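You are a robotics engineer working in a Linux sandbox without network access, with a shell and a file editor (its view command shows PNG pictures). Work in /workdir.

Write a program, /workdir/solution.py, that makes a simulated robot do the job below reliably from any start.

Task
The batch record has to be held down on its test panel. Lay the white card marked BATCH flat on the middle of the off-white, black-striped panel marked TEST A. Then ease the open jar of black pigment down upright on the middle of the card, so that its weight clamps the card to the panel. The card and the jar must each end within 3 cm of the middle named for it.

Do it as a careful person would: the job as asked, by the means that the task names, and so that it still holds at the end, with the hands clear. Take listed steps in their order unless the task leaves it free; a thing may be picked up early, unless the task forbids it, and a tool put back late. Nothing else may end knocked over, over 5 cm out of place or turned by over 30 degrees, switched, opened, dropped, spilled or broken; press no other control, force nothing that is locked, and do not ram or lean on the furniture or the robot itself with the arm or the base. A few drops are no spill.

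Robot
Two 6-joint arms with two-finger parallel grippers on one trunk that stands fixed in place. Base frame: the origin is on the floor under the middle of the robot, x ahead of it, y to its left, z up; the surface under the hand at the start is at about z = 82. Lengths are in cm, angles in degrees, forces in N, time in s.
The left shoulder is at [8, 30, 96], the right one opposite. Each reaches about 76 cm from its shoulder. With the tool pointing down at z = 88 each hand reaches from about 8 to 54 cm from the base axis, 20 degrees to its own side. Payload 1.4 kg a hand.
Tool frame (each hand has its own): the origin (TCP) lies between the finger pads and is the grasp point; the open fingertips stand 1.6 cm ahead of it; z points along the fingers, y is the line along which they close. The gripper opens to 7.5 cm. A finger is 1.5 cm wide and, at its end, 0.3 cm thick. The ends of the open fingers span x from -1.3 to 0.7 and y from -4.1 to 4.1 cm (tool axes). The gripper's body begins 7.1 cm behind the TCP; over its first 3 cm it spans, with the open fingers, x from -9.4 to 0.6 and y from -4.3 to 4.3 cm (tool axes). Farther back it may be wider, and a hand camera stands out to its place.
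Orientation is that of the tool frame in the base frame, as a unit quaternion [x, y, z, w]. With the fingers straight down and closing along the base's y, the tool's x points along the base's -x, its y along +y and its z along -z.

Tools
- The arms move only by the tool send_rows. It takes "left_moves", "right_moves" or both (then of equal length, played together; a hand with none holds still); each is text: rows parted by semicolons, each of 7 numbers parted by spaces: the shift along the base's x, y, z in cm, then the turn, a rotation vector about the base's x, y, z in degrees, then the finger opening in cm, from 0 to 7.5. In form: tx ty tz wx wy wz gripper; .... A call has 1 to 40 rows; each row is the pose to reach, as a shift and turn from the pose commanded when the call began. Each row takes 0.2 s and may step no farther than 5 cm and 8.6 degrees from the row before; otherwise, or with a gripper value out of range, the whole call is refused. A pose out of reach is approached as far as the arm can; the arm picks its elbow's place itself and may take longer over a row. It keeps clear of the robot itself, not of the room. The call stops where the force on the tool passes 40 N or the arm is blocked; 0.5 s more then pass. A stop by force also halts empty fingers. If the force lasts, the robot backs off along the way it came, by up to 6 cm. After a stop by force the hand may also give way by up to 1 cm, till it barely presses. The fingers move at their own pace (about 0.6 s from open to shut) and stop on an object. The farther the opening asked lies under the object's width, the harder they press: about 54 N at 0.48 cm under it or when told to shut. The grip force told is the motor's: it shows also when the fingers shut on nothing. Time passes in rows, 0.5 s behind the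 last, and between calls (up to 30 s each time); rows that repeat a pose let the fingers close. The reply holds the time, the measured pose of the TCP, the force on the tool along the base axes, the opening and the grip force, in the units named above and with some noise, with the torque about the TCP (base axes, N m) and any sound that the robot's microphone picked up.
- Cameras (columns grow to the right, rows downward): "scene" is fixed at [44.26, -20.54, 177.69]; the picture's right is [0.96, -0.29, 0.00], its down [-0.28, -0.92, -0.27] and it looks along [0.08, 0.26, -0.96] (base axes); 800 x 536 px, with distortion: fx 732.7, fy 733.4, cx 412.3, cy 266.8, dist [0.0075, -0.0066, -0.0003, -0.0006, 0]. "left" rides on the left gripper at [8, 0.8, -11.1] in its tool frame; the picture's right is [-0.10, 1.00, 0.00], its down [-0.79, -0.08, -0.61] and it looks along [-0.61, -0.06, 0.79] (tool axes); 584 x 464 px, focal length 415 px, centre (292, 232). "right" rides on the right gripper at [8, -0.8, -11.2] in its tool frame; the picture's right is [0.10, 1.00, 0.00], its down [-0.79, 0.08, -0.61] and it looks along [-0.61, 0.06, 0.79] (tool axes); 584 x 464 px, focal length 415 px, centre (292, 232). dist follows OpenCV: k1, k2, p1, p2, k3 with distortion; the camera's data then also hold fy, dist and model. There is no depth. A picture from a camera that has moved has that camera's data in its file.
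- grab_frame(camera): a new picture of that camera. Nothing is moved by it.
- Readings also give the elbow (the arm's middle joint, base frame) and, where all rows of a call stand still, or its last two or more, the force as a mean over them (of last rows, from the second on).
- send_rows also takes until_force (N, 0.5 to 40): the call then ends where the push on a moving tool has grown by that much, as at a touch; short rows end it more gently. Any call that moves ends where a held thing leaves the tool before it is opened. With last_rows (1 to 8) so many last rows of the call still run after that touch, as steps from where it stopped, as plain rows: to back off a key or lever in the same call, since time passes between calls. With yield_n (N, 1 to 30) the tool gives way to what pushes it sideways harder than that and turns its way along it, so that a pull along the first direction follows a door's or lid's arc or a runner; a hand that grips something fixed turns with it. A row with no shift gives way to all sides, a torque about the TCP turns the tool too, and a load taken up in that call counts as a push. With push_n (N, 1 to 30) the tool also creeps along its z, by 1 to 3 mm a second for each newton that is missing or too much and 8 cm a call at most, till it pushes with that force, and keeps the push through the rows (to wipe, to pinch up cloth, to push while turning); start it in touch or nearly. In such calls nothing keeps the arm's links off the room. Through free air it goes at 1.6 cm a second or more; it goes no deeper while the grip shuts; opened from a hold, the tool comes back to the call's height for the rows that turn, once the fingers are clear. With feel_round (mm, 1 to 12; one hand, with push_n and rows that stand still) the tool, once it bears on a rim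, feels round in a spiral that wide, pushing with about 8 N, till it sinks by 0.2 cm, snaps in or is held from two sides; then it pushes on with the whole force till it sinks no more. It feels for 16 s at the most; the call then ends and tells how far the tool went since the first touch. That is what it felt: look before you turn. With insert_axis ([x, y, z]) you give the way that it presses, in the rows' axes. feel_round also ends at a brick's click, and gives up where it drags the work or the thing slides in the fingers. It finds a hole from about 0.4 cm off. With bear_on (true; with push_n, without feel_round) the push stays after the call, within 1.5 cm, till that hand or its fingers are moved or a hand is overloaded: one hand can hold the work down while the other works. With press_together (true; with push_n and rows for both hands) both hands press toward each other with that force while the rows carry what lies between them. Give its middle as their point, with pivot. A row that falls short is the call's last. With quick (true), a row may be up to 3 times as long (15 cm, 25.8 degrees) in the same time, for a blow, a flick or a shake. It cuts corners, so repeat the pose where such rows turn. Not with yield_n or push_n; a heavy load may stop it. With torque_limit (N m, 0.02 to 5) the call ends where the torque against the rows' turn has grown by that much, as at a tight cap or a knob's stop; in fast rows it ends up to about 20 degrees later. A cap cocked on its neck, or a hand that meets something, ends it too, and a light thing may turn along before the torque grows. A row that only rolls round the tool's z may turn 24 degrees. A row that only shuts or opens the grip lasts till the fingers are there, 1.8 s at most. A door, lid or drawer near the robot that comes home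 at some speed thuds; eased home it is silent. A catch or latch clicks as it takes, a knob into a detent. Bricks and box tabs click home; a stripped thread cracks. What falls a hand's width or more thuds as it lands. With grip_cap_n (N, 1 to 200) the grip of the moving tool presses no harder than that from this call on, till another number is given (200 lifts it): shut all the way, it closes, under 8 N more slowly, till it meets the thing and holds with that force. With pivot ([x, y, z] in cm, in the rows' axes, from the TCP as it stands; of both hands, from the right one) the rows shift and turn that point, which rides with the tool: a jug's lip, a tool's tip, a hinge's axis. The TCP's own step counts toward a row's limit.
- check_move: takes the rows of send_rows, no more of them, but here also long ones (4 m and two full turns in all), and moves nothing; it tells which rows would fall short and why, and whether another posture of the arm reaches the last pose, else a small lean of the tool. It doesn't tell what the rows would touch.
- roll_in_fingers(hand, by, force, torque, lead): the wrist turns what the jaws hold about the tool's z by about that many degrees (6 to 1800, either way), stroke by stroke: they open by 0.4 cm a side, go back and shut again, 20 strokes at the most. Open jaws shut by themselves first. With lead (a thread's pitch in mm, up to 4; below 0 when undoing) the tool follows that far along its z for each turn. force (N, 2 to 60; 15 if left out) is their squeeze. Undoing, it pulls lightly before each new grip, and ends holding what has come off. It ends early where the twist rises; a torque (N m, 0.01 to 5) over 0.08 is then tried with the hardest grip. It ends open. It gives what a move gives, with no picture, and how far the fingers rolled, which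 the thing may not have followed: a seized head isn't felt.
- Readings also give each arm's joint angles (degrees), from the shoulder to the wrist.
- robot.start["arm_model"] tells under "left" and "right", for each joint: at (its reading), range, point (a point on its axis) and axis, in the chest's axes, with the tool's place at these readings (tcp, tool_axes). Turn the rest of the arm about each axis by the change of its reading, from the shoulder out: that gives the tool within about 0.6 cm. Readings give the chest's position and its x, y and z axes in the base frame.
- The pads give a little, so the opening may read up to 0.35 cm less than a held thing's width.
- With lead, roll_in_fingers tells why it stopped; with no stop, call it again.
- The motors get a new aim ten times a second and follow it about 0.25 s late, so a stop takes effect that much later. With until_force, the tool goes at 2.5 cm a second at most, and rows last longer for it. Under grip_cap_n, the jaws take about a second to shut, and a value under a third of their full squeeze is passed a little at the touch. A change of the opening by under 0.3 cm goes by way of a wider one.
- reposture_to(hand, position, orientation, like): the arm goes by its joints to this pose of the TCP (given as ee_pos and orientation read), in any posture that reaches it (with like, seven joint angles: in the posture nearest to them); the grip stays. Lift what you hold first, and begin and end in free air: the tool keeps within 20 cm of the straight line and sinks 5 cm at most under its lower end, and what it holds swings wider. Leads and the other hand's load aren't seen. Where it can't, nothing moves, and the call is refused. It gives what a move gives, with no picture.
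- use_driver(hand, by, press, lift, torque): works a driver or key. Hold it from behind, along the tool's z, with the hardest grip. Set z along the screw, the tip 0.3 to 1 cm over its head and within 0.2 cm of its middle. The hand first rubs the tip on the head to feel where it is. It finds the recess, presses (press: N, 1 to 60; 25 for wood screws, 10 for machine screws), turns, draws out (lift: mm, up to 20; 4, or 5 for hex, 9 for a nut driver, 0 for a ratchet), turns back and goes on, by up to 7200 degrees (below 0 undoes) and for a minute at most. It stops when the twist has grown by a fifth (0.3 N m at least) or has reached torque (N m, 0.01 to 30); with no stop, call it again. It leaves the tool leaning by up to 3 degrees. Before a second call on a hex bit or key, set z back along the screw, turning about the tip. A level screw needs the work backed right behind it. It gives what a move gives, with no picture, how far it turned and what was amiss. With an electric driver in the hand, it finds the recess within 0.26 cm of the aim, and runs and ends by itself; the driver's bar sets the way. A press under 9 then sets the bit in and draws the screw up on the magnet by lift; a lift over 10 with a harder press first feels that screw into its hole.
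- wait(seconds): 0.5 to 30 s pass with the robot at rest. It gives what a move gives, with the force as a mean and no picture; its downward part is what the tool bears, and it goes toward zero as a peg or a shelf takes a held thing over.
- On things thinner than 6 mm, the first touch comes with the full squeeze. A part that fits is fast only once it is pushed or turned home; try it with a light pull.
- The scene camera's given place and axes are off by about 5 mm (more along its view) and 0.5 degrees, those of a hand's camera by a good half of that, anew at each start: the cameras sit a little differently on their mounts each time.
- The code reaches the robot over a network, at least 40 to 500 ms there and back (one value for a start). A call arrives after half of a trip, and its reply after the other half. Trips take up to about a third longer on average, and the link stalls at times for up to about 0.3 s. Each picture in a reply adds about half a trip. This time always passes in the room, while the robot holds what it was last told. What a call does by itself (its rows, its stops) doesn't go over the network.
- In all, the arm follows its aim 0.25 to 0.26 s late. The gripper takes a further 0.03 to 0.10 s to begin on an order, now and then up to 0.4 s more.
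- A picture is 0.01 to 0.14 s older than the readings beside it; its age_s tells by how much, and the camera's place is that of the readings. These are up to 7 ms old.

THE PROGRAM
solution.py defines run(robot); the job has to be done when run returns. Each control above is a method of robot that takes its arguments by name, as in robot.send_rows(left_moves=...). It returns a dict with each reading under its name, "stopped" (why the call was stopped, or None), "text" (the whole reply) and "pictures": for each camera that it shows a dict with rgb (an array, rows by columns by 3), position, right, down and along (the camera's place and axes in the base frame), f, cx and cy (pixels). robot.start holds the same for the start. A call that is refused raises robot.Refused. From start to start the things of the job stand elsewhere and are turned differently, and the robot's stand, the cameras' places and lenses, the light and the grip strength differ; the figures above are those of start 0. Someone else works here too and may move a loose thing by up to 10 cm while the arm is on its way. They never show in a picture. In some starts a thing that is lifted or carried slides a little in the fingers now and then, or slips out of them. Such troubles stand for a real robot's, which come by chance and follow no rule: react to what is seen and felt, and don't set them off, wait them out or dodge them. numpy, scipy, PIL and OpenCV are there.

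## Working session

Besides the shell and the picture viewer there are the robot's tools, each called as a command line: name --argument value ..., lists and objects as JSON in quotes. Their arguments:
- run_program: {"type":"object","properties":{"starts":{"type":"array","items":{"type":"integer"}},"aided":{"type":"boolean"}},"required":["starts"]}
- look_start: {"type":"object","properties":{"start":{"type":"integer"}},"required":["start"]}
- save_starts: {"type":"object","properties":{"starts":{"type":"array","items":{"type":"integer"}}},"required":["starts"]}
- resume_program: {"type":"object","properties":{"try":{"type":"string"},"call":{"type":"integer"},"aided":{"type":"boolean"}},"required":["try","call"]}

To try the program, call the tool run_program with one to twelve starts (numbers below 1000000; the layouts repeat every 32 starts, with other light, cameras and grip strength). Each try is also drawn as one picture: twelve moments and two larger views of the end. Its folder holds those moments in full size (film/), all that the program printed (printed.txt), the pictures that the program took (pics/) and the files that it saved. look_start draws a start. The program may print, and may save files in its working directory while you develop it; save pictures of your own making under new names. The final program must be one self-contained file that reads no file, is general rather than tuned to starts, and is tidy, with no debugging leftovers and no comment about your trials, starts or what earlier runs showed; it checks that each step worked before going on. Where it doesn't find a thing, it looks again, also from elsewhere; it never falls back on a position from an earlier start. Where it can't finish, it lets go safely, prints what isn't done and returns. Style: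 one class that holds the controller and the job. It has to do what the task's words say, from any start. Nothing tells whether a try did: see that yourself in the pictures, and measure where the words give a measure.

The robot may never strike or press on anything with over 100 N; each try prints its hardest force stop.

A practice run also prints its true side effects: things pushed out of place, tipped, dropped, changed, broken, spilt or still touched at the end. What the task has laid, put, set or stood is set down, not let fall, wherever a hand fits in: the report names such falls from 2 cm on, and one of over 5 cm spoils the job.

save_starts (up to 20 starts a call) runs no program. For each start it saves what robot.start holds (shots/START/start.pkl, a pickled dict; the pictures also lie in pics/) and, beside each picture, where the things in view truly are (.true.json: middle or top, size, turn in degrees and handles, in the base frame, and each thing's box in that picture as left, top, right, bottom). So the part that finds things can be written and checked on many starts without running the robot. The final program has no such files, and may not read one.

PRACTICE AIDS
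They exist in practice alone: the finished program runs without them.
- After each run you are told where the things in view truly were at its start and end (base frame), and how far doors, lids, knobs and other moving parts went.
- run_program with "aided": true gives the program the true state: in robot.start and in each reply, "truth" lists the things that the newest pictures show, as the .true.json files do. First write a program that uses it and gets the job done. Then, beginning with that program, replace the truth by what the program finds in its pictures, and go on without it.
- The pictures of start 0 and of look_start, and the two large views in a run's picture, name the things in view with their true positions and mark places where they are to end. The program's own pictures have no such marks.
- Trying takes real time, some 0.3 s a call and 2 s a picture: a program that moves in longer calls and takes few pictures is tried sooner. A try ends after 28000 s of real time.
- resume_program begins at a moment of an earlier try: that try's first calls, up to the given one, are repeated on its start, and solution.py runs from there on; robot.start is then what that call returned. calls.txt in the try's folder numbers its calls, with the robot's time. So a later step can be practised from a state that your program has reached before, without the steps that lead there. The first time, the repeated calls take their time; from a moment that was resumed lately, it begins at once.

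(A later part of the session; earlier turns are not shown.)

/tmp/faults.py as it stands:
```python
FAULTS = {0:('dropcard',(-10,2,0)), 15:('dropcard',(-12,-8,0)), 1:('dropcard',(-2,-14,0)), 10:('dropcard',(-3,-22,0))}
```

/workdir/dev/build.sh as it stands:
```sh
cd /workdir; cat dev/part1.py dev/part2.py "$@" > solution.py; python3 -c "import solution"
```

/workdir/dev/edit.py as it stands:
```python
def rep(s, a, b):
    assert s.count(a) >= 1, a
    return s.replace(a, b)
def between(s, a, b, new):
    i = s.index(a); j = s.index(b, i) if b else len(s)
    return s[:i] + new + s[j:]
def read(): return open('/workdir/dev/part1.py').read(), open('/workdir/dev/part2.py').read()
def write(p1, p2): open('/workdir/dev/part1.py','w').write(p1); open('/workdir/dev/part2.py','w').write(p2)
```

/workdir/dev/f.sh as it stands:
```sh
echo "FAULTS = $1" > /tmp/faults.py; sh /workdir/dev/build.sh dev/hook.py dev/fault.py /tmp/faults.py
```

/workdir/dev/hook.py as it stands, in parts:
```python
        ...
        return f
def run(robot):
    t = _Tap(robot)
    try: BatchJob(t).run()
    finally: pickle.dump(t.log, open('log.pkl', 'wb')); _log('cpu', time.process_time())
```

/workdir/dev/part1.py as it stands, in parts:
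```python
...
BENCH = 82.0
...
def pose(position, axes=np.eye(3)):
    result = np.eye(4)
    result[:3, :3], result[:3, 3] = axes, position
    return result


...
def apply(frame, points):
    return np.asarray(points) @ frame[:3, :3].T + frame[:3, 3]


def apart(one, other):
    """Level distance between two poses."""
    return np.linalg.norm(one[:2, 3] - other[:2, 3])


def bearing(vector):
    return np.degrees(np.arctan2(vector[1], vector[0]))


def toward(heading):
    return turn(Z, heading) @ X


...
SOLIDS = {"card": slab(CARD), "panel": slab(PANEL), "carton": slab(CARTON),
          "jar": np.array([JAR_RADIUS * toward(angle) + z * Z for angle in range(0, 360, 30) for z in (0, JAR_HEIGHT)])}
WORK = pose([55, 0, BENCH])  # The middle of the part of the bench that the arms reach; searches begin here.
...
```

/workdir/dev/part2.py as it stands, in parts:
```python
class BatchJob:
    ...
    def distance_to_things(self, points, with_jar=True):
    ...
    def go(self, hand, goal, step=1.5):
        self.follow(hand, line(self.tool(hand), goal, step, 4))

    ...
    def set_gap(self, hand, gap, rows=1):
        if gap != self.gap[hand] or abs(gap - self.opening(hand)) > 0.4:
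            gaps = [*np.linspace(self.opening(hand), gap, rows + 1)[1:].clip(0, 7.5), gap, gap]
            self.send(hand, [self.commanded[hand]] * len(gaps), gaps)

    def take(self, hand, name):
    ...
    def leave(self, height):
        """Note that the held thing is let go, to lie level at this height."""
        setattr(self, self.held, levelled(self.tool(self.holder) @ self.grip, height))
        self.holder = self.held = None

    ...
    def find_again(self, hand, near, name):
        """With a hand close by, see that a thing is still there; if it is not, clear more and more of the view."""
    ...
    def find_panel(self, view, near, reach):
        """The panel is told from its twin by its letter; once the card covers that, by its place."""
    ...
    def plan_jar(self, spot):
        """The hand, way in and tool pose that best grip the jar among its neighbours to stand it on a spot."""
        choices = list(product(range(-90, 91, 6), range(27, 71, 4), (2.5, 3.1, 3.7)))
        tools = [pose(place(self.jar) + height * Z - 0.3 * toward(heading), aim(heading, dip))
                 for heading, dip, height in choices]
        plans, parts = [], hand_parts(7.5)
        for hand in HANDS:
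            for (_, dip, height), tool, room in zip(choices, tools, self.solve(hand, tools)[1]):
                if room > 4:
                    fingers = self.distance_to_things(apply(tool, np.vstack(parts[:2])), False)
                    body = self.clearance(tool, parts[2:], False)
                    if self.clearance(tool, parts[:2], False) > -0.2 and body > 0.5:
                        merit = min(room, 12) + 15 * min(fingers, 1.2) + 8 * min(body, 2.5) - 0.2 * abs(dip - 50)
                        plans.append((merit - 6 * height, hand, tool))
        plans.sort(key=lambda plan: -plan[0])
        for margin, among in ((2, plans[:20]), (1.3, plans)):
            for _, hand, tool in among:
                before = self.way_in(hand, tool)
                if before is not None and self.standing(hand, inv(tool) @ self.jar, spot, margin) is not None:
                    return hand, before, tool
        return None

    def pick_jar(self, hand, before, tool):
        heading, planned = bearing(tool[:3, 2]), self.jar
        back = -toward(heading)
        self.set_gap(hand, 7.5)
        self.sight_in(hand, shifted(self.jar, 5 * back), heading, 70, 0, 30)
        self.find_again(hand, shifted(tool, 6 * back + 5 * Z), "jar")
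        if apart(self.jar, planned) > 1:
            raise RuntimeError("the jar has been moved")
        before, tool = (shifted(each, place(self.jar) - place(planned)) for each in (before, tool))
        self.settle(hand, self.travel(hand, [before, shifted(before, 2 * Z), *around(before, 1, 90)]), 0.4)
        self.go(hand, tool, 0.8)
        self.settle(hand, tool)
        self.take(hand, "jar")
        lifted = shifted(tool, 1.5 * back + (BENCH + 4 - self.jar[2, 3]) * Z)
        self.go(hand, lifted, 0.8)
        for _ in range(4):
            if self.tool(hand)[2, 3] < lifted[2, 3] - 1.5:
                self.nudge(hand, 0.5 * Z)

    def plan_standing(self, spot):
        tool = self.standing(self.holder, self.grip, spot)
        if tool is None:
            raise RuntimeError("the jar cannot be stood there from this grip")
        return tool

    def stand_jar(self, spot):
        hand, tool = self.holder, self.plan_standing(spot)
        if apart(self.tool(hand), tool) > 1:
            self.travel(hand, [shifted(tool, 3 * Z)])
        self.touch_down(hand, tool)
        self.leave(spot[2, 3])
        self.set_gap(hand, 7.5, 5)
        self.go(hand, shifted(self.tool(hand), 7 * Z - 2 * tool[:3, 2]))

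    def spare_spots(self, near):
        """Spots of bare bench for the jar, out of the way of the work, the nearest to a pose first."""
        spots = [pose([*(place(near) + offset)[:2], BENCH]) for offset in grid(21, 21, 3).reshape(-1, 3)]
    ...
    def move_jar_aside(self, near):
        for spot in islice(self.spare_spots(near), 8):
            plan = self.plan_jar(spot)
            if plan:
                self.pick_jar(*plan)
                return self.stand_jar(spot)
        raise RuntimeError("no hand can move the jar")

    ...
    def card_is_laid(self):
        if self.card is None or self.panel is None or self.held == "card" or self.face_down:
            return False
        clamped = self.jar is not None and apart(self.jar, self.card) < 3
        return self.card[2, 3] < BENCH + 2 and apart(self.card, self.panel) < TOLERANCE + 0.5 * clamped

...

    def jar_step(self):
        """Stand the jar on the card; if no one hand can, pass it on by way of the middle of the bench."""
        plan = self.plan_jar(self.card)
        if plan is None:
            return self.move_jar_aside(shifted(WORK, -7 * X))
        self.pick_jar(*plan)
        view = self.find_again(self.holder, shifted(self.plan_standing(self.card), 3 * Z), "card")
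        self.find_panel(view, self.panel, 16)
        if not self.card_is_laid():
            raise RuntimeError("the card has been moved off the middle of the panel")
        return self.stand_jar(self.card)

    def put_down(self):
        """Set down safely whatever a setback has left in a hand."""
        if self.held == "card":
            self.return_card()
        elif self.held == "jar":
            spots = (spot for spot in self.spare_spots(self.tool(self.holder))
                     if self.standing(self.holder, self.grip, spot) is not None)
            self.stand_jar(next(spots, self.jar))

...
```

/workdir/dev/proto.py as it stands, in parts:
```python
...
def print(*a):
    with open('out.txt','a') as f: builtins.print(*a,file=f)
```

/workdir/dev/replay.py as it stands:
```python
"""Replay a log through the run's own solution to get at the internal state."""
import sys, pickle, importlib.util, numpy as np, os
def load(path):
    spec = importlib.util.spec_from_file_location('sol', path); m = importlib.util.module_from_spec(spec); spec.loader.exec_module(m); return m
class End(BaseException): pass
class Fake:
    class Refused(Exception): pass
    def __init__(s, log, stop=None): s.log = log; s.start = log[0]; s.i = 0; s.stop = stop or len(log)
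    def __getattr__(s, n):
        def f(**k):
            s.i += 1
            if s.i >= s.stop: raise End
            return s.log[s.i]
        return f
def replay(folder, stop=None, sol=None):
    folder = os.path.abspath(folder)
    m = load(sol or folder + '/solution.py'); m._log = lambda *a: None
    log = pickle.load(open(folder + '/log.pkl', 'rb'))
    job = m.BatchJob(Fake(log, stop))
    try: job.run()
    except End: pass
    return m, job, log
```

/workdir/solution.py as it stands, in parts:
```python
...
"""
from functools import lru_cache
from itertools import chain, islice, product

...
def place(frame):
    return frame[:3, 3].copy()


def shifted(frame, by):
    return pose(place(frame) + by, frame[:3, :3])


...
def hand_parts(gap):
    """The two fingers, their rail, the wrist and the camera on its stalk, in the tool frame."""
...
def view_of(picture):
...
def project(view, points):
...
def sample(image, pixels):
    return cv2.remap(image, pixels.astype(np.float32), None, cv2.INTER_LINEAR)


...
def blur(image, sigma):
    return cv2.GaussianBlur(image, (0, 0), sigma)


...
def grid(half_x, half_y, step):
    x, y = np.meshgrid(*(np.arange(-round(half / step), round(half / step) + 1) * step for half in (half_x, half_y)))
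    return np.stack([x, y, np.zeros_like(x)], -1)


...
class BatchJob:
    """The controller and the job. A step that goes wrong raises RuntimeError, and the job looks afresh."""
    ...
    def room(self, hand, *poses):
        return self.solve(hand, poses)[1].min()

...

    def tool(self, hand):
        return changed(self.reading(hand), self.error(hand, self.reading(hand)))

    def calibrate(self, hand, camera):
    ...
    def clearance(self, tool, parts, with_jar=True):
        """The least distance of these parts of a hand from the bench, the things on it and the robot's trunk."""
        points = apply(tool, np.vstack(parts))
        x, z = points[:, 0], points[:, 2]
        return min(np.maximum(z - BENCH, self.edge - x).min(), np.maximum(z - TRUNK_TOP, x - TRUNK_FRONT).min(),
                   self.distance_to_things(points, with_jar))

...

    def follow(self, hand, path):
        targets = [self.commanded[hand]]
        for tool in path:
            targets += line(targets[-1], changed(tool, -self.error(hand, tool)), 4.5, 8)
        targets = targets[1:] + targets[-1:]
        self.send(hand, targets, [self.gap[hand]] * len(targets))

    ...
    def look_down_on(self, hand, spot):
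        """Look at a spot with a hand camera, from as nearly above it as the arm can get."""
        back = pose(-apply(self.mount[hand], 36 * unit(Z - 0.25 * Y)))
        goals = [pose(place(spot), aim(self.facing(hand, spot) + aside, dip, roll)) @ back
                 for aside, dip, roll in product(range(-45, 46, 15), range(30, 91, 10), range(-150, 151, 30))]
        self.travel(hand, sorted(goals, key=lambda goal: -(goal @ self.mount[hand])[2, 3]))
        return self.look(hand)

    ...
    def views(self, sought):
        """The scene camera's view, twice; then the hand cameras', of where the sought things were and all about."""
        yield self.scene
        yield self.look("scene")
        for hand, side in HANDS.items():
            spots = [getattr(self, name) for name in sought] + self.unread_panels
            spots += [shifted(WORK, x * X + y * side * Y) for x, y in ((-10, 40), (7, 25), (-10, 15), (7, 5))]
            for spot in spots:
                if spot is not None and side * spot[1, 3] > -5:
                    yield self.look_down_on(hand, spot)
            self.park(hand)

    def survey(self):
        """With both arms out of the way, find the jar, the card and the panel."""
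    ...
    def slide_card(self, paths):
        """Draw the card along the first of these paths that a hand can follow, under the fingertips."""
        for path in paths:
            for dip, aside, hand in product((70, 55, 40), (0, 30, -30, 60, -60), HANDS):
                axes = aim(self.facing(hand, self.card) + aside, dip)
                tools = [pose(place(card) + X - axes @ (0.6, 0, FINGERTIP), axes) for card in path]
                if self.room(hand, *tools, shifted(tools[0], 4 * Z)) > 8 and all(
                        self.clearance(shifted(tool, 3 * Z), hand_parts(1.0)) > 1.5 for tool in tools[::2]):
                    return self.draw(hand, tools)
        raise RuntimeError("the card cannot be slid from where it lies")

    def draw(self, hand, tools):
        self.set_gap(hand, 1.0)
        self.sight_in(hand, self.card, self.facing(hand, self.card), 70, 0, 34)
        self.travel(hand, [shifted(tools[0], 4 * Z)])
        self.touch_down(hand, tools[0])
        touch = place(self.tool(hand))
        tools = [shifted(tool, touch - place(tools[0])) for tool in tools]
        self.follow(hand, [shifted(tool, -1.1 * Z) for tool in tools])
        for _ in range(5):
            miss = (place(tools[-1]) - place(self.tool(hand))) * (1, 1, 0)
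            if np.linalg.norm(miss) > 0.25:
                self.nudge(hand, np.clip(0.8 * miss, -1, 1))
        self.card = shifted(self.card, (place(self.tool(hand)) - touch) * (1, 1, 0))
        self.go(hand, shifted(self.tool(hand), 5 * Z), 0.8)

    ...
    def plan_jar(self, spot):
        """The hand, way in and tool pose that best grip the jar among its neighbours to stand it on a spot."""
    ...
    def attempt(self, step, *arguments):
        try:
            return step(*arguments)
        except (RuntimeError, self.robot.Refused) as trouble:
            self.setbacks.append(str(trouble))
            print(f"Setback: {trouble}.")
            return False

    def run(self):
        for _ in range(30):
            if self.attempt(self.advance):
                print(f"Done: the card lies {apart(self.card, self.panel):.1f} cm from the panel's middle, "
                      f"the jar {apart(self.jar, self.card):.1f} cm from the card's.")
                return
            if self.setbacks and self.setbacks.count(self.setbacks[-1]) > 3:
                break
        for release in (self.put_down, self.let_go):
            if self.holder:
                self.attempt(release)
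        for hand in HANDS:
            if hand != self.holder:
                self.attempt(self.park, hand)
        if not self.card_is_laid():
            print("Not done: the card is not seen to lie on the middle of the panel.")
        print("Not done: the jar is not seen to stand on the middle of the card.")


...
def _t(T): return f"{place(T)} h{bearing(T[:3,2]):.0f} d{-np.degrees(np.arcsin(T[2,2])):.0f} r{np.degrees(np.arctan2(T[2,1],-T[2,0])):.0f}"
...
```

```bash
cd /workdir && cat > dev/tfar.py <<'EOF'
from replay import *
m = load('solution.py'); m._log=lambda *a:None
from itertools import product
log = pickle.load(open('runs/020_start1615/log.pkl', 'rb')); job = m.BatchJob(Fake(log))
job.survey()
j0,o0,c0=job.jar,job.other_jars,job.carton
for dx,dy in product((1,0,-1,-5),(0,-5,-10,-15,-20)):
    d=np.array([dx,dy,0.]); job.jar=m.shifted(j0,d); job.other_jars=o0+d; job.carton=m.shifted(c0,d); job.card=m.shifted(job.panel,0.2*m.Z)
    p=job.plan_jar(job.card)
    if p is None: print(m.place(job.jar),None); continue
    h,b,t=p
    print(m.place(job.jar),h,m._t(t),'room',round(job.room(h,t),1),'body',round(job.clearance(t,m.hand_parts(7.5)[2:],False),1))
EOF
python3 dev/tfar.py
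```

```text
Traceback (most recent call last):
  File "/workdir/dev/tfar.py", line 5, in <module>
    job.survey()
    ~~~~~~~~~~^^
  File "/workdir/solution.py", line 1332, in <lambda>
    f = getattr(BatchJob, name); setattr(BatchJob, name, lambda s, *a, **k: g(f, s, *a, **k))
                                                                            ~^^^^^^^^^^^^^^^
  File "/workdir/solution.py", line 1365, in _
    f(s)
    ~^^^
  File "/workdir/solution.py", line 878, in survey
    for view in self.views(missing):
                ~~~~~~~~~~^^^^^^^^^
  File "/workdir/solution.py", line 863, in views
    yield self.look("scene")
          ~~~~~~~~~^^^^^^^^^
  File "/workdir/solution.py", line 719, in look
    view = view_of(self.robot.grab_frame(camera=camera)["pictures"][camera])
                   ~~~~~~~~~~~~~~~~~~~~~~~~~~~~~~~~~~~~~~~~~~~~~~~~^^^^^^^^
KeyError: 'scene'
```

```bash
cd /workdir && sh dev/build.sh dev/hook.py && python3 dev/tfar.py
```

```text
[71.25  0.   82.  ] left [70.96  0.06 85.7 ] h-12 d27 r0 room 7.1 body 0.6
[71.25 -5.   82.  ] right [70.95 -5.   85.7 ] h0 d31 r0 room 6.9 body 1.6
[ 71.25 -10.    82.  ] right [70.95 -9.97 85.1 ] h-6 d35 r0 room 8.5 body 2.0
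[ 71.25 -15.    82.  ] right [ 70.95 -14.97  84.5 ] h-6 d39 r0 room 12.1 body 2.4
[ 71.25 -20.    82.  ] right [ 70.95 -19.97  84.5 ] h-6 d43 r0 room 10.8 body 3.5
[70.25  0.   82.  ] left [69.95  0.03 85.7 ] h-6 d27 r0 room 9.9 body 0.6
[70.25 -5.   82.  ] right [69.95 -4.97 85.7 ] h-6 d31 r0 room 7.7 body 1.6
[ 70.25 -10.    82.  ] right [69.95 -9.97 84.5 ] h-6 d39 r0 room 5.9 body 2.4
[ 70.25 -15.    82.  ] right [ 69.95 -14.97  84.5 ] h-6 d39 r0 room 19.7 body 2.4
[ 70.25 -20.    82.  ] right [ 69.95 -19.97  84.5 ] h-6 d43 r0 room 18.5 body 3.5
[69.25  0.   82.  ] left [68.95  0.03 85.7 ] h-6 d31 r0 room 7.4 body 1.6
[69.25 -5.   82.  ] right [68.95 -4.97 85.1 ] h-6 d35 r0 room 5.6 body 2.0
[ 69.25 -10.    82.  ] right [68.95 -9.97 84.5 ] h-6 d39 r0 room 13.2 body 2.4
[ 69.25 -15.    82.  ] right [ 68.95 -14.97  84.5 ] h-6 d43 r0 room 15.9 body 3.4
[ 69.25 -20.    82.  ] right [ 68.95 -19.97  84.5 ] h-6 d47 r0 room 14.1 body 4.3
[65.25  0.   82.  ] left [64.95  0.03 84.5 ] h-6 d39 r0 room 15.0 body 2.4
[65.25 -5.   82.  ] right [64.95 -4.97 84.5 ] h-6 d43 r0 room 12.9 body 3.5
[ 65.25 -10.    82.  ] right [64.95 -9.97 84.5 ] h-6 d47 r0 room 19.5 body 3.9
[ 65.25 -15.    82.  ] right [ 64.95 -14.97  84.5 ] h-6 d47 r0 room 33.9 body 3.9
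[ 65.25 -20.    82.  ] right [ 64.95 -19.97  84.5 ] h-6 d47 r0 room 44.8 body 4.2
```

```bash
cd /workdir/dev && python3 - <<'EOF'
from edit import *
p1,p2=read()
p2=rep(p2,"(2.5, 3.1, 3.7)","(2.5, 3.3, 4.1)")
p2=rep(p2,"    def pick_jar(self, hand, before, tool):\n","    def grip_jar(self, hand, before, tool):\n")
p2=rep(p2,'''        self.take(hand, "jar")
        lifted = shifted(tool, 1.5 * back + (BENCH + 4 - self.jar[2, 3]) * Z)
''','''        self.take(hand, "jar")
        return tool, back

    def release_jar(self, height):
        hand = self.holder
        self.leave(height)
        self.set_gap(hand, 7.5, 5)
        self.go(hand, shifted(self.tool(hand) @ pose(-2 * Z), 7 * Z))

    def draw_jar_nearer(self, hand, before, tool):
        """If this grip reaches only the jar's neck, slide the jar to where it can be held lower. True if so."""
        nearer = shifted(self.jar, -5 * toward(bearing(tool[:3, 2])))
        if (tool[2, 3] < self.jar[2, 3] + 2.8 or apart(nearer, self.card) < 11
                or self.distance_to_things(apply(nearer, SOLIDS["jar"]), False) < 1):
            return False
        tool, back = self.grip_jar(hand, before, tool)
        self.go(hand, shifted(tool, 5 * back + 0.6 * Z), 0.6)
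        self.release_jar(BENCH)
        return True

    def pick_jar(self, hand, before, tool):
        tool, back = self.grip_jar(hand, before, tool)
        lifted = shifted(tool, 1.5 * back + (BENCH + 4 - self.jar[2, 3]) * Z)
''')
p2=rep(p2,'''        self.leave(spot[2, 3])
        self.set_gap(hand, 7.5, 5)
        self.go(hand, shifted(self.tool(hand), 7 * Z - 2 * tool[:3, 2]))
''','''        self.release_jar(spot[2, 3])
''')
p2=between(p2,"    def jar_step(self):","    def put_down",'''    def jar_step(self):
        """Stand the jar on the card; if no one hand can, pass it on by way of the middle of the bench."""
        plan = self.plan_jar(self.card)
        if plan is None:
            self.move_jar_aside(shifted(WORK, -7 * X))
        elif not self.draw_jar_nearer(*plan):
            self.pick_jar(*plan)
            view = self.find_again(self.holder, shifted(self.plan_standing(self.card), 3 * Z), "card")
            self.find_panel(view, self.panel, 16)
            if not self.card_is_laid():
                raise RuntimeError("the card has been moved off the middle of the panel")
            self.stand_jar(self.card)

''')
write(p1,p2)
EOF
cd .. && sh dev/f.sh "{9:('panelmoved',(6,7)), 10:('jarmoved',(-7,5)), 8:('stackmoved',(-3,-8)), 6:('cardmoved',(-5,8)), 12:('cardmoved',(4,-7))}"
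```

```text
(no output)
```

run_program --starts '[1615,79,6415,6409,6410,6408,6406,6412]'

```text
start 1615: the program ran to its end; ended at 157 s after 78 calls; force stops 0; side effects: none; picture: runs/028_start1615/film.png
truly, at the start (base frame, cm): batch board middle [63.0, 22.0, 93.6], turned -90.0 degrees; test panel middle [44.2, -14.6, 82.3], turned 149.0 degrees; pigment jar middle [70.1, -0.2, 84.3], turned -35.0 degrees; stock carton middle [63.0, 22.0, 87.7], turned -90.0 degrees; lid drawer middle [61.0, 45.0, 70.3], slid to 0.0 (shut 0.0, open 36.0); kitchen scale tare button middle [67.6, -52.0, 83.9], slid to -0.0 (shut 0.0, open 0.2); pigment jar middle [71.0, -8.7, 84.3], turned 85.0 degrees; pigment jar middle [74.8, -12.9, 84.3], turned 170.0 degrees; grinding plate middle [78.0, 39.0, 82.5], turned -88.0 degrees; kitchen scale middle [76.5, -47.0, 82.9], turned -93.0 degrees; pigment jar middle [78.8, -16.8, 84.3], turned -50.0 degrees; pigment jar middle [74.4, -4.0, 84.3], turned -70.0 degrees; pigment jar middle [78.0, -8.3, 84.3], turned -110.0 degrees
truly, at the end (base frame, cm): batch board middle [43.8, -14.8, 82.7], turned -112.0 degrees; test panel middle [44.2, -14.6, 82.3], turned 149.0 degrees; pigment jar middle [43.7, -14.6, 85.2], turned -28.0 degrees; kitchen scale tare button middle [67.6, -52.0, 83.9], slid to -0.0 (shut 0.0, open 0.2)
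truly, parts that move: lid drawer slides from 0 (shut) to 360 (open) mm: 0 at the start, 0 to 0 on the way, 0 at the end; kitchen scale tare button slides from 0 (shut) to 2 (open) mm: -0 at the start, -0 to -0 on the way, -0 at the end
Done: the card lies 0.8 cm from the panel's middle, the jar 0.3 cm from the card's.

start 79: the program ran to its end; ended at 155 s after 78 calls; force stops 0; side effects: none; picture: runs/028_start79/film.png
truly, at the start (base frame, cm): batch board middle [63.0, 22.0, 93.6], turned -90.0 degrees; test panel middle [44.2, -14.6, 82.3], turned 149.0 degrees; pigment jar middle [70.1, -0.2, 84.3], turned -35.0 degrees; stock carton middle [63.0, 22.0, 87.7], turned -90.0 degrees; lid drawer middle [61.0, 45.0, 70.3], slid to 0.0 (shut 0.0, open 36.0); kitchen scale tare button middle [67.6, -52.0, 83.9], slid to -0.0 (shut 0.0, open 0.2); paper drawer middle [61.0, -55.0, 70.3], slid to 0.0 (shut 0.0, open 36.0); pigment jar middle [71.0, -8.7, 84.3], turned 85.0 degrees; pigment jar middle [74.8, -12.9, 84.3], turned 170.0 degrees; grinding plate middle [78.0, 39.0, 82.5], turned -88.0 degrees; kitchen scale middle [76.5, -47.0, 82.9], turned -93.0 degrees; pigment jar middle [78.8, -16.8, 84.3], turned -50.0 degrees; pigment jar middle [74.4, -4.0, 84.3], turned -70.0 degrees; pigment jar middle [78.0, -8.3, 84.3], turned -110.0 degrees
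truly, at the end (base frame, cm): batch board middle [43.4, -14.3, 82.7], turned -115.0 degrees; test panel middle [44.2, -14.6, 82.3], turned 149.0 degrees; pigment jar middle [43.6, -14.0, 85.2], turned -33.0 degrees; kitchen scale tare button middle [67.6, -52.0, 83.9], slid to -0.0 (shut 0.0, open 0.2)
truly, parts that move: lid drawer slides from 0 (shut) to 360 (open) mm: 0 at the start, 0 to 0 on the way, 0 at the end; kitchen scale tare button slides from 0 (shut) to 2 (open) mm: -0 at the start, -0 to -0 on the way, -0 at the end; paper drawer slides from 0 (shut) to 360 (open) mm: 0 at the start, 0 to 0 on the way, 0 at the end
Done: the card lies 0.8 cm from the panel's middle, the jar 0.6 cm from the card's.

start 6415: the program ran to its end; ended at 154 s after 77 calls; force stops 0; side effects: none; picture: runs/028_start6415/film.png
truly, at the start (base frame, cm): batch board middle [63.0, 22.0, 93.6], turned -90.0 degrees; test panel middle [44.2, -14.6, 82.3], turned 149.0 degrees; pigment jar middle [70.1, -0.2, 84.3], turned -35.0 degrees; stock carton middle [63.0, 22.0, 87.7], turned -90.0 degrees; lid drawer middle [61.0, 45.0, 70.3], slid to 0.0 (shut 0.0, open 36.0); kitchen scale tare button middle [67.6, -52.0, 83.9], slid to -0.0 (shut 0.0, open 0.2); pigment jar middle [71.0, -8.7, 84.3], turned 85.0 degrees; pigment jar middle [74.8, -12.9, 84.3], turned 170.0 degrees; grinding plate middle [78.0, 39.0, 82.5], turned -88.0 degrees; kitchen scale middle [76.5, -47.0, 82.9], turned -93.0 degrees; pigment jar middle [78.8, -16.8, 84.3], turned -50.0 degrees; pigment jar middle [74.4, -4.0, 84.3], turned -70.0 degrees; pigment jar middle [78.0, -8.3, 84.3], turned -110.0 degrees
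truly, at the end (base frame, cm): batch board middle [43.7, -14.1, 82.7], turned -115.0 degrees; test panel middle [44.2, -14.6, 82.3], turned 149.0 degrees; pigment jar middle [43.6, -13.9, 85.2], turned -34.0 degrees; kitchen scale tare button middle [67.6, -52.0, 83.9], slid to -0.0 (shut 0.0, open 0.2)
truly, parts that move: lid drawer slides from 0 (shut) to 360 (open) mm: 0 at the start, 0 to 0 on the way, 0 at the end; kitchen scale tare button slides from 0 (shut) to 2 (open) mm: -0 at the start, -0 to -0 on the way, -0 at the end
Done: the card lies 0.7 cm from the panel's middle, the jar 0.1 cm from the card's.

start 6409: the program ran to its end; ended at 125 s after 58 calls; force stops 0; side effects: none; picture: runs/028_start6409/film.png
truly, at the start (base frame, cm): batch board middle [58.0, 7.0, 93.6], turned -90.0 degrees; test panel middle [44.5, -17.3, 82.3], turned -15.0 degrees; pigment jar middle [65.1, -15.2, 84.3], turned -35.0 degrees; pigment jar middle [66.0, -23.7, 84.3], turned 85.0 degrees; stock carton middle [58.0, 7.0, 87.7], turned -90.0 degrees; pigment jar middle [69.8, -27.9, 84.3], turned 170.0 degrees; pigment jar middle [69.4, -19.0, 84.3], turned -70.0 degrees; pigment jar middle [73.0, -23.3, 84.3], turned -110.0 degrees; grinding plate middle [73.0, 24.0, 82.5], turned -88.0 degrees; pigment jar middle [73.8, -31.8, 84.3], turned -50.0 degrees; pigment jar middle [70.2, -12.9, 84.3], turned -170.0 degrees; pigment jar middle [74.7, -17.2, 84.3], turned -80.0 degrees; pigment jar middle [77.1, -27.2, 84.3], turned -70.0 degrees; pigment jar middle [78.5, -21.7, 84.3], turned -150.0 degrees; test panel middle [68.5, 57.0, 82.3], turned -94.0 degrees; pigment jar middle [80.2, -31.8, 84.3], turned 10.0 degrees
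truly, at the end (base frame, cm): batch board middle [44.0, -17.5, 82.7], turned -108.0 degrees; test panel middle [44.5, -17.3, 82.3], turned -15.0 degrees; pigment jar middle [44.2, -17.4, 85.2], turned -35.0 degrees
FAULT ('panelmoved', (6, 7))
Done: the card lies 0.5 cm from the panel's middle, the jar 0.2 cm from the card's.

start 6410: the program ran to its end; ended at 133 s after 67 calls; force stops 0; side effects: none; picture: runs/028_start6410/film.png
truly, at the start (base frame, cm): batch board middle [58.0, 2.0, 93.6], turned -90.0 degrees; test panel middle [49.9, -26.6, 82.3], turned 164.0 degrees; pigment jar middle [65.1, -20.2, 84.3], turned -35.0 degrees; pigment jar middle [66.0, -28.7, 84.3], turned 85.0 degrees; pigment jar middle [69.8, -32.9, 84.3], turned 170.0 degrees; pigment jar middle [69.4, -24.0, 84.3], turned -70.0 degrees; pigment jar middle [70.2, -17.9, 84.3], turned -170.0 degrees; pigment jar middle [73.0, -28.3, 84.3], turned -110.0 degrees; stock carton middle [58.0, 2.0, 87.7], turned -90.0 degrees; pigment jar middle [73.8, -36.8, 84.3], turned -50.0 degrees; grinding plate middle [73.0, 19.0, 82.5], turned -88.0 degrees; pigment jar middle [74.7, -22.2, 84.3], turned -80.0 degrees; test panel middle [68.5, 52.0, 82.3], turned -94.0 degrees; pigment jar middle [77.1, -32.2, 84.3], turned -70.0 degrees; pigment jar middle [75.8, -16.4, 84.3], turned 170.0 degrees; pigment jar middle [78.5, -26.7, 84.3], turned -150.0 degrees
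truly, at the end (base frame, cm): batch board middle [49.6, -26.6, 82.7], turned -112.0 degrees; test panel middle [49.9, -26.6, 82.3], turned 164.0 degrees; pigment jar middle [50.2, -26.5, 85.2], turned -35.0 degrees; kitchen scale tare button middle [62.6, -72.0, 83.9], slid to -0.0 (shut 0.0, open 0.2)
truly, parts that move: kitchen scale tare button slides from 0 (shut) to 2 (open) mm: -0 at the start, -0 to -0 on the way, -0 at the end
FAULT ('jarmoved', (-7, 5))
Setback: the jar has been moved.
Done: the card lies 0.3 cm from the panel's middle, the jar 0.4 cm from the card's.

start 6408: the program ran to its end; ended at 181 s after 86 calls; force stops 0; side effects: none; picture: runs/028_start6408/film.png
truly, at the start (base frame, cm): batch board middle [58.0, 12.0, 93.6], turned -90.0 degrees; test panel middle [50.6, -7.0, 82.3], turned -44.0 degrees; pigment jar middle [65.1, -10.2, 84.3], turned -35.0 degrees; lid drawer middle [56.0, 35.0, 70.3], slid to 0.0 (shut 0.0, open 36.0); stock carton middle [58.0, 12.0, 87.7], turned -90.0 degrees; pigment jar middle [66.0, -18.7, 84.3], turned 85.0 degrees; pigment jar middle [69.8, -22.9, 84.3], turned 170.0 degrees; pigment jar middle [69.4, -14.0, 84.3], turned -70.0 degrees; grinding plate middle [73.0, 29.0, 82.5], turned -88.0 degrees; pigment jar middle [73.8, -26.8, 84.3], turned -50.0 degrees; pigment jar middle [73.0, -18.3, 84.3], turned -110.0 degrees; pigment jar middle [70.2, -7.9, 84.3], turned -170.0 degrees; pigment jar middle [77.1, -22.2, 84.3], turned -70.0 degrees; pigment jar middle [74.7, -12.2, 84.3], turned -80.0 degrees; pigment jar middle [80.2, -26.8, 84.3], turned 10.0 degrees; pigment jar middle [78.5, -16.7, 84.3], turned -150.0 degrees
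truly, at the end (base frame, cm): batch board middle [50.3, -6.9, 82.7], turned -135.0 degrees; test panel middle [50.6, -7.0, 82.3], turned -44.0 degrees; pigment jar middle [51.0, -7.0, 85.2], turned -14.0 degrees; kitchen scale tare button middle [62.6, -62.0, 83.9], slid to -0.0 (shut 0.0, open 0.2)
truly, parts that move: lid drawer slides from 0 (shut) to 360 (open) mm: 0 at the start, 0 to 0 on the way, 0 at the end; kitchen scale tare button slides from 0 (shut) to 2 (open) mm: -0 at the start, -0 to -0 on the way, -0 at the end
FAULT ('stackmoved', (-3, -8))
Setback: the card has been moved off the middle of the panel.
Done: the card lies 0.3 cm from the panel's middle, the jar 0.9 cm from the card's.

start 6406: the program ran to its end; ended at 142 s after 66 calls; force stops 0; side effects: none; picture: runs/028_start6406/film.png
truly, at the start (base frame, cm): batch board middle [58.0, 12.0, 93.6], turned -90.0 degrees; test panel middle [43.8, -22.6, 82.3], turned -81.0 degrees; pigment jar middle [65.1, -10.2, 84.3], turned -35.0 degrees; stock carton middle [58.0, 12.0, 87.7], turned -90.0 degrees; pigment jar middle [66.0, -18.7, 84.3], turned 85.0 degrees; pigment jar middle [69.8, -22.9, 84.3], turned 170.0 degrees; grinding plate middle [73.0, 29.0, 82.5], turned -88.0 degrees; pigment jar middle [69.4, -14.0, 84.3], turned -70.0 degrees; pigment jar middle [73.8, -26.8, 84.3], turned -50.0 degrees; pigment jar middle [73.0, -18.3, 84.3], turned -110.0 degrees; pigment jar middle [70.2, -7.9, 84.3], turned -170.0 degrees; pigment jar middle [77.1, -22.2, 84.3], turned -70.0 degrees; pigment jar middle [74.7, -12.2, 84.3], turned -80.0 degrees; kitchen scale tare button middle [62.6, -62.0, 83.9], slid to -0.0 (shut 0.0, open 0.2); pigment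 jar middle [80.2, -26.8, 84.3], turned 10.0 degrees; pigment jar middle [78.5, -16.7, 84.3], turned -150.0 degrees
truly, at the end (base frame, cm): batch board middle [43.8, -22.4, 82.7], turned -173.0 degrees; test panel middle [43.8, -22.6, 82.3], turned -81.0 degrees; pigment jar middle [43.8, -22.4, 85.2], turned -35.0 degrees; kitchen scale tare button middle [62.6, -62.0, 83.9], slid to -0.0 (shut 0.0, open 0.2); paper drawer middle [56.0, -65.0, 70.3], slid to 0.0 (shut 0.0, open 36.0)
truly, parts that move: kitchen scale tare button slides from 0 (shut) to 2 (open) mm: -0 at the start, -0 to -0 on the way, -0 at the end; paper drawer slides from 0 (shut) to 360 (open) mm: 0 at the start, 0 to 0 on the way, 0 at the end
FAULT ('cardmoved', (-5, 8))
Setback: the card is not where it was.
Done: the card lies 0.2 cm from the panel's middle, the jar 0.2 cm from the card's.

start 6412: the program ran to its end; ended at 130 s after 62 calls; force stops 0; side effects: none; picture: runs/028_start6412/film.png
truly, at the start (base frame, cm): batch board middle [58.0, 7.0, 93.6], turned -90.0 degrees; test panel middle [48.6, -31.6, 82.3], turned 83.0 degrees; pigment jar middle [65.1, -15.2, 84.3], turned -35.0 degrees; pigment jar middle [66.0, -23.7, 84.3], turned 85.0 degrees; stock carton middle [58.0, 7.0, 87.7], turned -90.0 degrees; pigment jar middle [69.8, -27.9, 84.3], turned 170.0 degrees; pigment jar middle [69.4, -19.0, 84.3], turned -70.0 degrees; pigment jar middle [73.0, -23.3, 84.3], turned -110.0 degrees; grinding plate middle [73.0, 24.0, 82.5], turned -88.0 degrees; pigment jar middle [73.8, -31.8, 84.3], turned -50.0 degrees; pigment jar middle [70.2, -12.9, 84.3], turned -170.0 degrees; pigment jar middle [74.7, -17.2, 84.3], turned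 -80.0 degrees; pigment jar middle [77.1, -27.2, 84.3], turned -70.0 degrees; pigment jar middle [78.5, -21.7, 84.3], turned -150.0 degrees; test panel middle [68.5, 57.0, 82.3], turned -94.0 degrees; pigment jar middle [80.2, -31.8, 84.3], turned 10.0 degrees
truly, at the end (base frame, cm): batch board middle [48.7, -31.4, 82.7], turned 173.0 degrees; test panel middle [48.6, -31.6, 82.3], turned 83.0 degrees; pigment jar middle [49.4, -31.6, 85.2], turned -35.0 degrees; kitchen scale tare button middle [62.6, -67.0, 83.9], slid to -0.0 (shut 0.0, open 0.2)
truly, parts that move: kitchen scale tare button slides from 0 (shut) to 2 (open) mm: -0 at the start, -0 to -0 on the way, -0 at the end
FAULT ('cardmoved', (4, -7))
Setback: the card is not where it was.
Done: the card lies 0.2 cm from the panel's middle, the jar 0.9 cm from the card's.
```

```bash
cd /workdir && grep -n "search\|find_\|FAULT" runs/028_start6408/out.txt | cut -c1-170 | sed -n '15,32p'; grep "draw_jar\|grip_jar/take\|release" runs/028_start1615/out.txt runs/028_start79/out.txt runs/028_start6415/out.txt -h | cut -c1-150
```

```text
37:   search BATCH from [51.61 -6.66 93.7 ]@-134 -> [51.27 -6.67 82.45]@-135 [0.97 0.41 0.38]
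38:   search BATCH from [51.61 -6.66 82.2 ]@-134 -> [51.28 -6.67 82.4 ]@-135 [0.97 0.97 0.32]
39:find_card True [51.16 -6.7  82.8 ]@-135
40:   search TEST A from [51.36 -6.74 82.6 ]@-44 -> [51.42 -6.77 82.6 ]@-44 [0.93 0.92 0.89]
41:find_panel True [51.42 -6.77 82.6 ]@-44
42:FAULT ('stackmoved', (-3, -8))
46:send find_again/look_past/travel 84.0 r [50.78 -9.31 88.79] h-6 d48 r-0 lag[-0.16 -0.11 -0.61] gap 7.5 Fz -0.6  
47:find_jar True [66.25 -9.88 82.  ]@0 28
56:send find_again/look_past/travel 109.0 r [48.07 -2.59 87.68] h-6 d47 r-1 lag[ 0.21  0.07 -0.62] gap 5.12 Fz -0.9  
57:   search BATCH from [ 48.16 -14.7   93.7 ]@-135 -> [ 58.21 -18.51  89.68]@-97 [0.32 0.26 0.23]
58:   search BATCH from [ 48.16 -14.7   82.2 ]@-135 -> [52.04 -6.53 80.21]@-137 [0.95 0.33 0.28]
59:find_card True [51.47 -6.63 82.2 ]@-138
60:   search TEST A from [ 48.42 -14.77  82.6 ]@-44 -> [ 37.43 -21.01  82.6 ]@-173 [0.21 0.2  0.2 ]
61:find_panel False [ 48.42 -14.77  82.6 ]@-44
71:find_jar True [42.29  0.46 82.  ]@0 28
72:   search BATCH from [51.47 -6.63 93.7 ]@-138 -> [51.26 -6.67 82.47]@-135 [0.97 0.41 0.38]
73:   search BATCH from [51.47 -6.63 82.2 ]@-138 -> [51.29 -6.67 82.39]@-135 [0.97 0.97 0.34]
74:find_card True [51.35 -6.66 82.2 ]@-135
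send draw_jar_nearer/grip_jar/set_gap 68.6 l [ 28.22  55.2  103.64] h48 d70 r0 lag[ 0.2   0.21 -0.27] gap 7.49 Fz -0.1  
send draw_jar_nearer/grip_jar/travel 80.7 l [64.87  0.39 88.68] h-6 d26 r-1 lag[-0.16 -0.14  0.64] gap 7.49 Fz 0.1  
send draw_jar_nearer/grip_jar/go 84.6 l [70.05 -0.16 86.71] h-6 d26 r-1 lag[ 0.05 -0.18  0.69] gap 7.49 Fz -0.1  
send grip_jar/take/set_gap 88.3 l [69.88  0.   85.79] h-6 d26 r-0 lag[-0.01 -0.21  0.37] gap 5.05 Fz 0.2  
send jar_step/draw_jar_nearer/go 92.8 l [65.15  0.73 85.93] h-6 d27 r0 lag[ 0.14  0.19 -0.72] gap 5.05 Fz -0.9  
send draw_jar_nearer/release_jar/set_gap 95.0 l [65.14  0.72 85.92] h-6 d27 r0 lag[ 0.13  0.18 -0.73] gap 7.45 Fz -1.3  
send draw_jar_nearer/release_jar/go 97.0 l [63.57  1.2  92.7 ] h-6 d28 r1 lag[ 0.18  0.32 -1.07] gap 7.45 Fz -1.0  
send grip_jar/take/set_gap 125.0 l [66.04  0.82 84.61] h-42 d38 r0 lag[ 0.26 -0.01  0.87] gap 5.17 Fz 0.4  
send stand_jar/release_jar/set_gap 148.2 l [ 43.63 -14.54  84.97] h-41 d37 r1 lag[ 0.32 -0.19  0.78] gap 7.49 Fz 1.2  
send stand_jar/release_jar/go 150.3 l [ 42.29 -13.35  92.01] h-41 d38 r1 lag[-0.17  0.15 -1.14] gap 7.49 Fz -2.4  
send draw_jar_nearer/grip_jar/set_gap 68.0 l [ 28.39  55.04 103.72] h47 d70 r-1 lag[ 0.36  0.06 -0.19] gap 7.5 Fz 1.8  
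send draw_jar_nearer/grip_jar/travel 80.5 l [65.02  0.36 88.6 ] h-12 d26 r-0 lag[-0.22 -0.09  0.55] gap 7.5 Fz -0.3  
send draw_jar_nearer/grip_jar/go 84.1 l [70.11 -0.83 86.95] h-12 d26 r-1 lag[-0.03 -0.24  0.9 ] gap 7.5 Fz 0.7  
send grip_jar/take/set_gap 90.5 l [70.03 -0.51 85.78] h-12 d27 r-0 lag[-0.08 -0.29  0.39] gap 4.96 Fz 0.5  
send jar_step/draw_jar_nearer/go 94.8 l [65.43  0.62 85.89] h-12 d28 r0 lag[ 0.22  0.16 -0.76] gap 4.96 Fz -1.1  
send draw_jar_nearer/release_jar/set_gap 97.0 l [65.31  0.59 85.81] h-12 d28 r0 lag[ 0.1   0.13 -0.85] gap 7.5 Fz -1.4  
send draw_jar_nearer/release_jar/go 99.0 l [63.76  1.05 92.43] h-12 d28 r1 lag[ 0.17  0.12 -1.26] gap 7.5 Fz -1.5  
send grip_jar/take/set_gap 125.8 l [66.02  1.17 84.48] h-42 d39 r0 lag[0.02 0.12 0.41] gap 5.12 Fz 0.2  
send stand_jar/release_jar/set_gap 146.3 l [ 43.3  -14.75  85.44] h-42 d38 r0 lag[ 0.26 -0.14  0.65] gap 7.5 Fz 1.0  
send stand_jar/release_jar/go 148.3 l [ 42.17 -13.64  92.57] h-42 d39 r1 lag[ 0.03  0.08 -1.08] gap 7.5 Fz -2.8  
send draw_jar_nearer/grip_jar/set_gap 68.5 l [ 28.2   54.95 103.76] h48 d70 r-0 lag[ 0.17 -0.02 -0.18] gap 7.5 Fz 1.5  
send draw_jar_nearer/grip_jar/travel 80.2 l [65.74  0.66 88.67] h-12 d26 r-0 lag[-0.14 -0.17  0.63] gap 7.5 Fz 0.8  
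send draw_jar_nearer/grip_jar/go 84.0 l [70.74 -0.41 86.87] h-12 d26 r-0 lag[-0.02 -0.21  0.83] gap 7.5 Fz -0.4  
send grip_jar/take/set_gap 90.4 l [70.65 -0.1  85.76] h-12 d26 r-0 lag[-0.02 -0.15  0.48] gap 4.99 Fz 0.8  
send jar_step/draw_jar_nearer/go 94.7 l [65.98  1.01 85.91] h-12 d27 r0 lag[ 0.13  0.17 -0.75] gap 4.99 Fz -1.5  
send draw_jar_nearer/release_jar/set_gap 97.3 l [65.89  1.03 85.83] h-12 d27 r1 lag[ 0.04  0.19 -0.83] gap 7.5 Fz -0.9  
send draw_jar_nearer/release_jar/go 99.3 l [64.23  1.56 92.54] h-11 d28 r1 lag[ 0.06  0.17 -1.17] gap 7.5 Fz -2.4  
send grip_jar/take/set_gap 124.6 l [66.21  1.13 84.49] h-42 d38 r0 lag[0.13 0.12 0.69] gap 5.18 Fz 1.4  
send stand_jar/release_jar/set_gap 145.3 l [ 44.03 -13.81  85.43] h-42 d38 r0 lag[ 0.08 -0.07  0.65] gap 7.47 Fz 0.9  
send stand_jar/release_jar/go 147.3 l [ 42.93 -12.57  92.56] h-42 d39 r0 lag[ 0.05  0.19 -1.06] gap 7.47 Fz -1.8  
```

```bash
cd /workdir && cat > dev/tdiff.py <<'EOF'
from replay import *
import cv2, glob
m = load('solution.py')
for d in sorted(glob.glob('runs/*')):
    try: log = pickle.load(open(d+'/log.pkl','rb'))
    except Exception: continue
    sc = [r['pictures']['scene'] for r in log[1:] if 'scene' in r.get('pictures',{})]
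    if len(sc)<3: continue
    a,b=m.view_of(sc[0]),m.view_of(sc[-1])
    pts=m.grid(45,85,0.5)+[75,0,82]
    A,B=(m.blur(m.sample(v['rgb'],m.project(v,pts)),1.5) for v in (a,b))
    B*=A.sum()/B.sum()
    n,lab,st,cen=cv2.connectedComponentsWithStats((abs(A-B).max(2)>28).astype(np.uint8))
    blobs=[(pts[int(c[1]),int(c[0])][:2].round().tolist(),int(s[4]/4)) for s,c in zip(st[1:],cen[1:]) if s[4]>25]
    if len(blobs)>3: print(d[5:],blobs[:8])
EOF
python3 dev/tdiff.py | cut -c1-250 | head -30
```

```text
003_start0 [([48.0, -12.0], 243), ([32.0, -14.0], 27), ([40.0, -4.0], 135), ([40.0, 6.0], 22)]
007_start0 [([66.0, -14.0], 9), ([32.0, -10.0], 38), ([44.0, -7.0], 225), ([60.0, 11.0], 147)]
008_start1 [([41.0, -36.0], 56), ([64.0, -18.0], 12), ([60.0, -16.0], 8), ([60.0, 6.0], 154)]
008_start2 [([40.0, -32.0], 57), ([63.0, -16.0], 29), ([61.0, 8.0], 147), ([34.0, 76.0], 62), ([30.0, 76.0], 6)]
008_start3 [([60.0, -17.0], 11), ([56.0, -16.0], 8), ([45.0, -8.0], 54), ([54.0, 6.0], 145)]
008_start5 [([48.0, -24.0], 38), ([42.0, -24.0], 13), ([72.0, -22.0], 12), ([68.0, 2.0], 149)]
009_start10 [([31.0, -73.0], 19), ([50.0, -28.0], 55), ([68.0, -24.0], 10), ([62.0, -21.0], 7), ([63.0, -1.0], 143)]
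009_start16 [([40.0, -21.0], 36), ([60.0, -16.0], 9), ([54.0, -12.0], 6), ([52.0, 7.0], 154), ([32.0, 30.0], 9)]
009_start4 [([62.0, -16.0], 8), ([67.0, -16.0], 7), ([30.0, -3.0], 13), ([38.0, 0.0], 87), ([64.0, 8.0], 153), ([32.0, 4.0], 22)]
009_start7 [([39.0, -14.0], 46), ([61.0, -10.0], 15), ([60.0, 14.0], 153), ([42.0, 22.0], 28)]
009_start8 [([66.0, -12.0], 11), ([50.0, -8.0], 53), ([62.0, -8.0], 6), ([60.0, 11.0], 145)]
009_start9 [([43.0, -18.0], 46), ([66.0, -17.0], 8), ([62.0, -14.0], 19), ([62.0, 6.0], 147)]
010_start17 [([56.0, -28.0], 46), ([69.0, -21.0], 19), ([64.0, 4.0], 154), ([48.0, 24.0], 6)]
010_start18 [([46.0, -22.0], 46), ([60.0, -12.0], 11), ([66.0, -12.0], 14), ([62.0, 14.0], 145)]
010_start20 [([40.0, -78.0], 7), ([41.0, -30.0], 44), ([67.0, -22.0], 11), ([62.0, -20.0], 10), ([63.0, 1.0], 147)]
010_start3204 [([68.0, -18.0], 9), ([62.0, -16.0], 13), ([64.0, 6.0], 152), ([41.0, 2.0], 45)]
010_start3211 [([39.0, -25.0], 239), ([50.0, -19.0], 16), ([58.0, -12.0], 140), ([43.0, 6.0], 151), ([60.0, 7.0], 157)]
014_start32 [([68.0, -16.0], 6), ([51.0, -11.0], 63), ([62.0, -12.0], 15), ([64.0, 8.0], 157), ([44.0, 24.0], 17)]
014_start47 [([42.0, -16.0], 56), ([66.0, -0.0], 14), ([71.0, -2.0], 9), ([66.0, 23.0], 147)]
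014_start53 [([49.0, -24.0], 50), ([68.0, -22.0], 11), ([65.0, -21.0], 10), ([64.0, 0.0], 140)]
014_start971 [([64.0, -18.0], 9), ([58.0, 4.0], 163), ([47.0, 4.0], 34), ([46.0, 10.0], 66), ([46.0, 21.0], 90)]
015_start3211 [([66.0, -16.0], 8), ([60.0, -12.0], 8), ([60.0, 7.0], 155), ([47.0, 11.0], 57), ([42.0, 28.0], 7)]
015_start47 [([42.0, -15.0], 57), ([66.0, -0.0], 14), ([71.0, -2.0], 9), ([66.0, 23.0], 147)]
016_start64 [([68.0, -16.0], 14), ([54.0, -11.0], 58), ([56.0, -6.0], 14), ([64.0, 10.0], 151)]
017_start35 [([62.0, -17.0], 12), ([56.0, -16.0], 7), ([46.0, -7.0], 54), ([56.0, 7.0], 153)]
017_start64 [([50.0, -20.0], 17), ([68.0, -16.0], 14), ([52.0, -13.0], 72), ([64.0, 10.0], 151)]
019_start42 [([52.0, -26.0], 71), ([66.0, -22.0], 11), ([54.0, -20.0], 6), ([59.0, 2.0], 145)]
019_start79 [([44.0, -14.0], 42), ([66.0, 0.0], 14), ([68.0, 24.0], 140), ([32.0, 72.0], 19)]
020_start1601 [([41.0, -33.0], 50), ([58.0, -16.0], 9), ([62.0, -16.0], 10), ([57.0, 9.0], 143)]
020_start1605 [([48.0, -24.0], 40), ([72.0, -23.0], 16), ([43.0, -22.0], 7), ([66.0, 0.0], 145)]
```

```bash
cd /workdir/dev && python3 - <<'EOF'
from edit import *
p1,p2=read()
p1=rep(p1,"from functools import lru_cache\n","from contextlib import suppress\nfrom functools import lru_cache\n")
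p2=rep(p2,"""                    yield self.look_down_on(hand, spot)
""","""                    with suppress(RuntimeError):
                        yield self.look_down_on(hand, spot)
""")
p2=rep(p2,"except (RuntimeError, self.robot.Refused) as trouble","except (RuntimeError, self.robot.Refused, np.linalg.LinAlgError, cv2.error) as trouble")
p2=rep(p2,"self.setbacks[-1]) > 3:","self.setbacks[-1]) > 4:")
p2=rep(p2,'''    def grip_jar(self, hand, before, tool):
''','''    def grip_jar(self, hand, before, tool):
        """Look again and shut the fingers round the jar. Gives the tool's pose and the level way back."""
''')
p2=rep(p2,'''    def draw(self, hand, tools):
''','''    def draw_card(self, hand, tools):
        """Set the fingertips on the card and take them through these poses with a light push."""
''')
p2=rep(p2,"return self.draw(hand, tools)","return self.draw_card(hand, tools)")
p2=rep(p2,'''    def follow(self, hand, path):
''','''    def follow(self, hand, path):
        """Go through true poses of the tool."""
''')
p2=rep(p2,'''    def tool(self, hand):
''','''    def tool(self, hand):
        """The tool's true pose, as far as it is known."""
''')
p2=rep(p2,'''    def run(self):
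''','''    def run(self):
        """Advance till the job is seen to be done, or the same setback keeps coming back."""
''')
p2=rep(p2,"\n\n\ndef run(robot):\n    BatchJob(robot).run()","\n\n\ndef run(robot):\n    BatchJob(robot).run()").rstrip('\n')+'\n'
write(p1.rstrip('\n')+'\n\n\n',p2)
EOF
cd .. && sh dev/build.sh && awk 'length>120{print FILENAME":"FNR": "length}' solution.py; python3 -m pyflakes solution.py 2>&1 | head; python3 - <<'EOF'
import ast,re
s=open('/workdir/solution.py').read(); t=ast.parse(s)
names=[n.name for n in ast.walk(t) if isinstance(n,ast.FunctionDef)]+[x.id for n in t.body if isinstance(n,ast.Assign) for x in ast.walk(n.targets[0]) if isinstance(x,ast.Name)]+[a.asname or a.name for n in t.body if isinstance(n,(ast.Import,ast.ImportFrom)) for a in n.names]
print('unused',[n for n in names if len(re.findall(r'\b'+n+r'\b',s))<2])
attrs=set(re.findall(r'self\.(\w+)',s)); print([a for a in attrs if len(re.findall(r'\b'+a+r'\b',s))<2])
print(len(s.split('\n')), re.findall(r'open\(|pickle|truth|print\(',s))
EOF
sh dev/build.sh dev/hook.py && cp solution.py /tmp/sol_hook.py && (timeout 560 python3 dev/tsim.py 0 60 1 2>&1 | tail -8)
```

```text
python3.13: No module named pyflakes
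unused ['__init__']
[]
1307 ['print(', 'print(', 'print(', 'print(']

60 0
```

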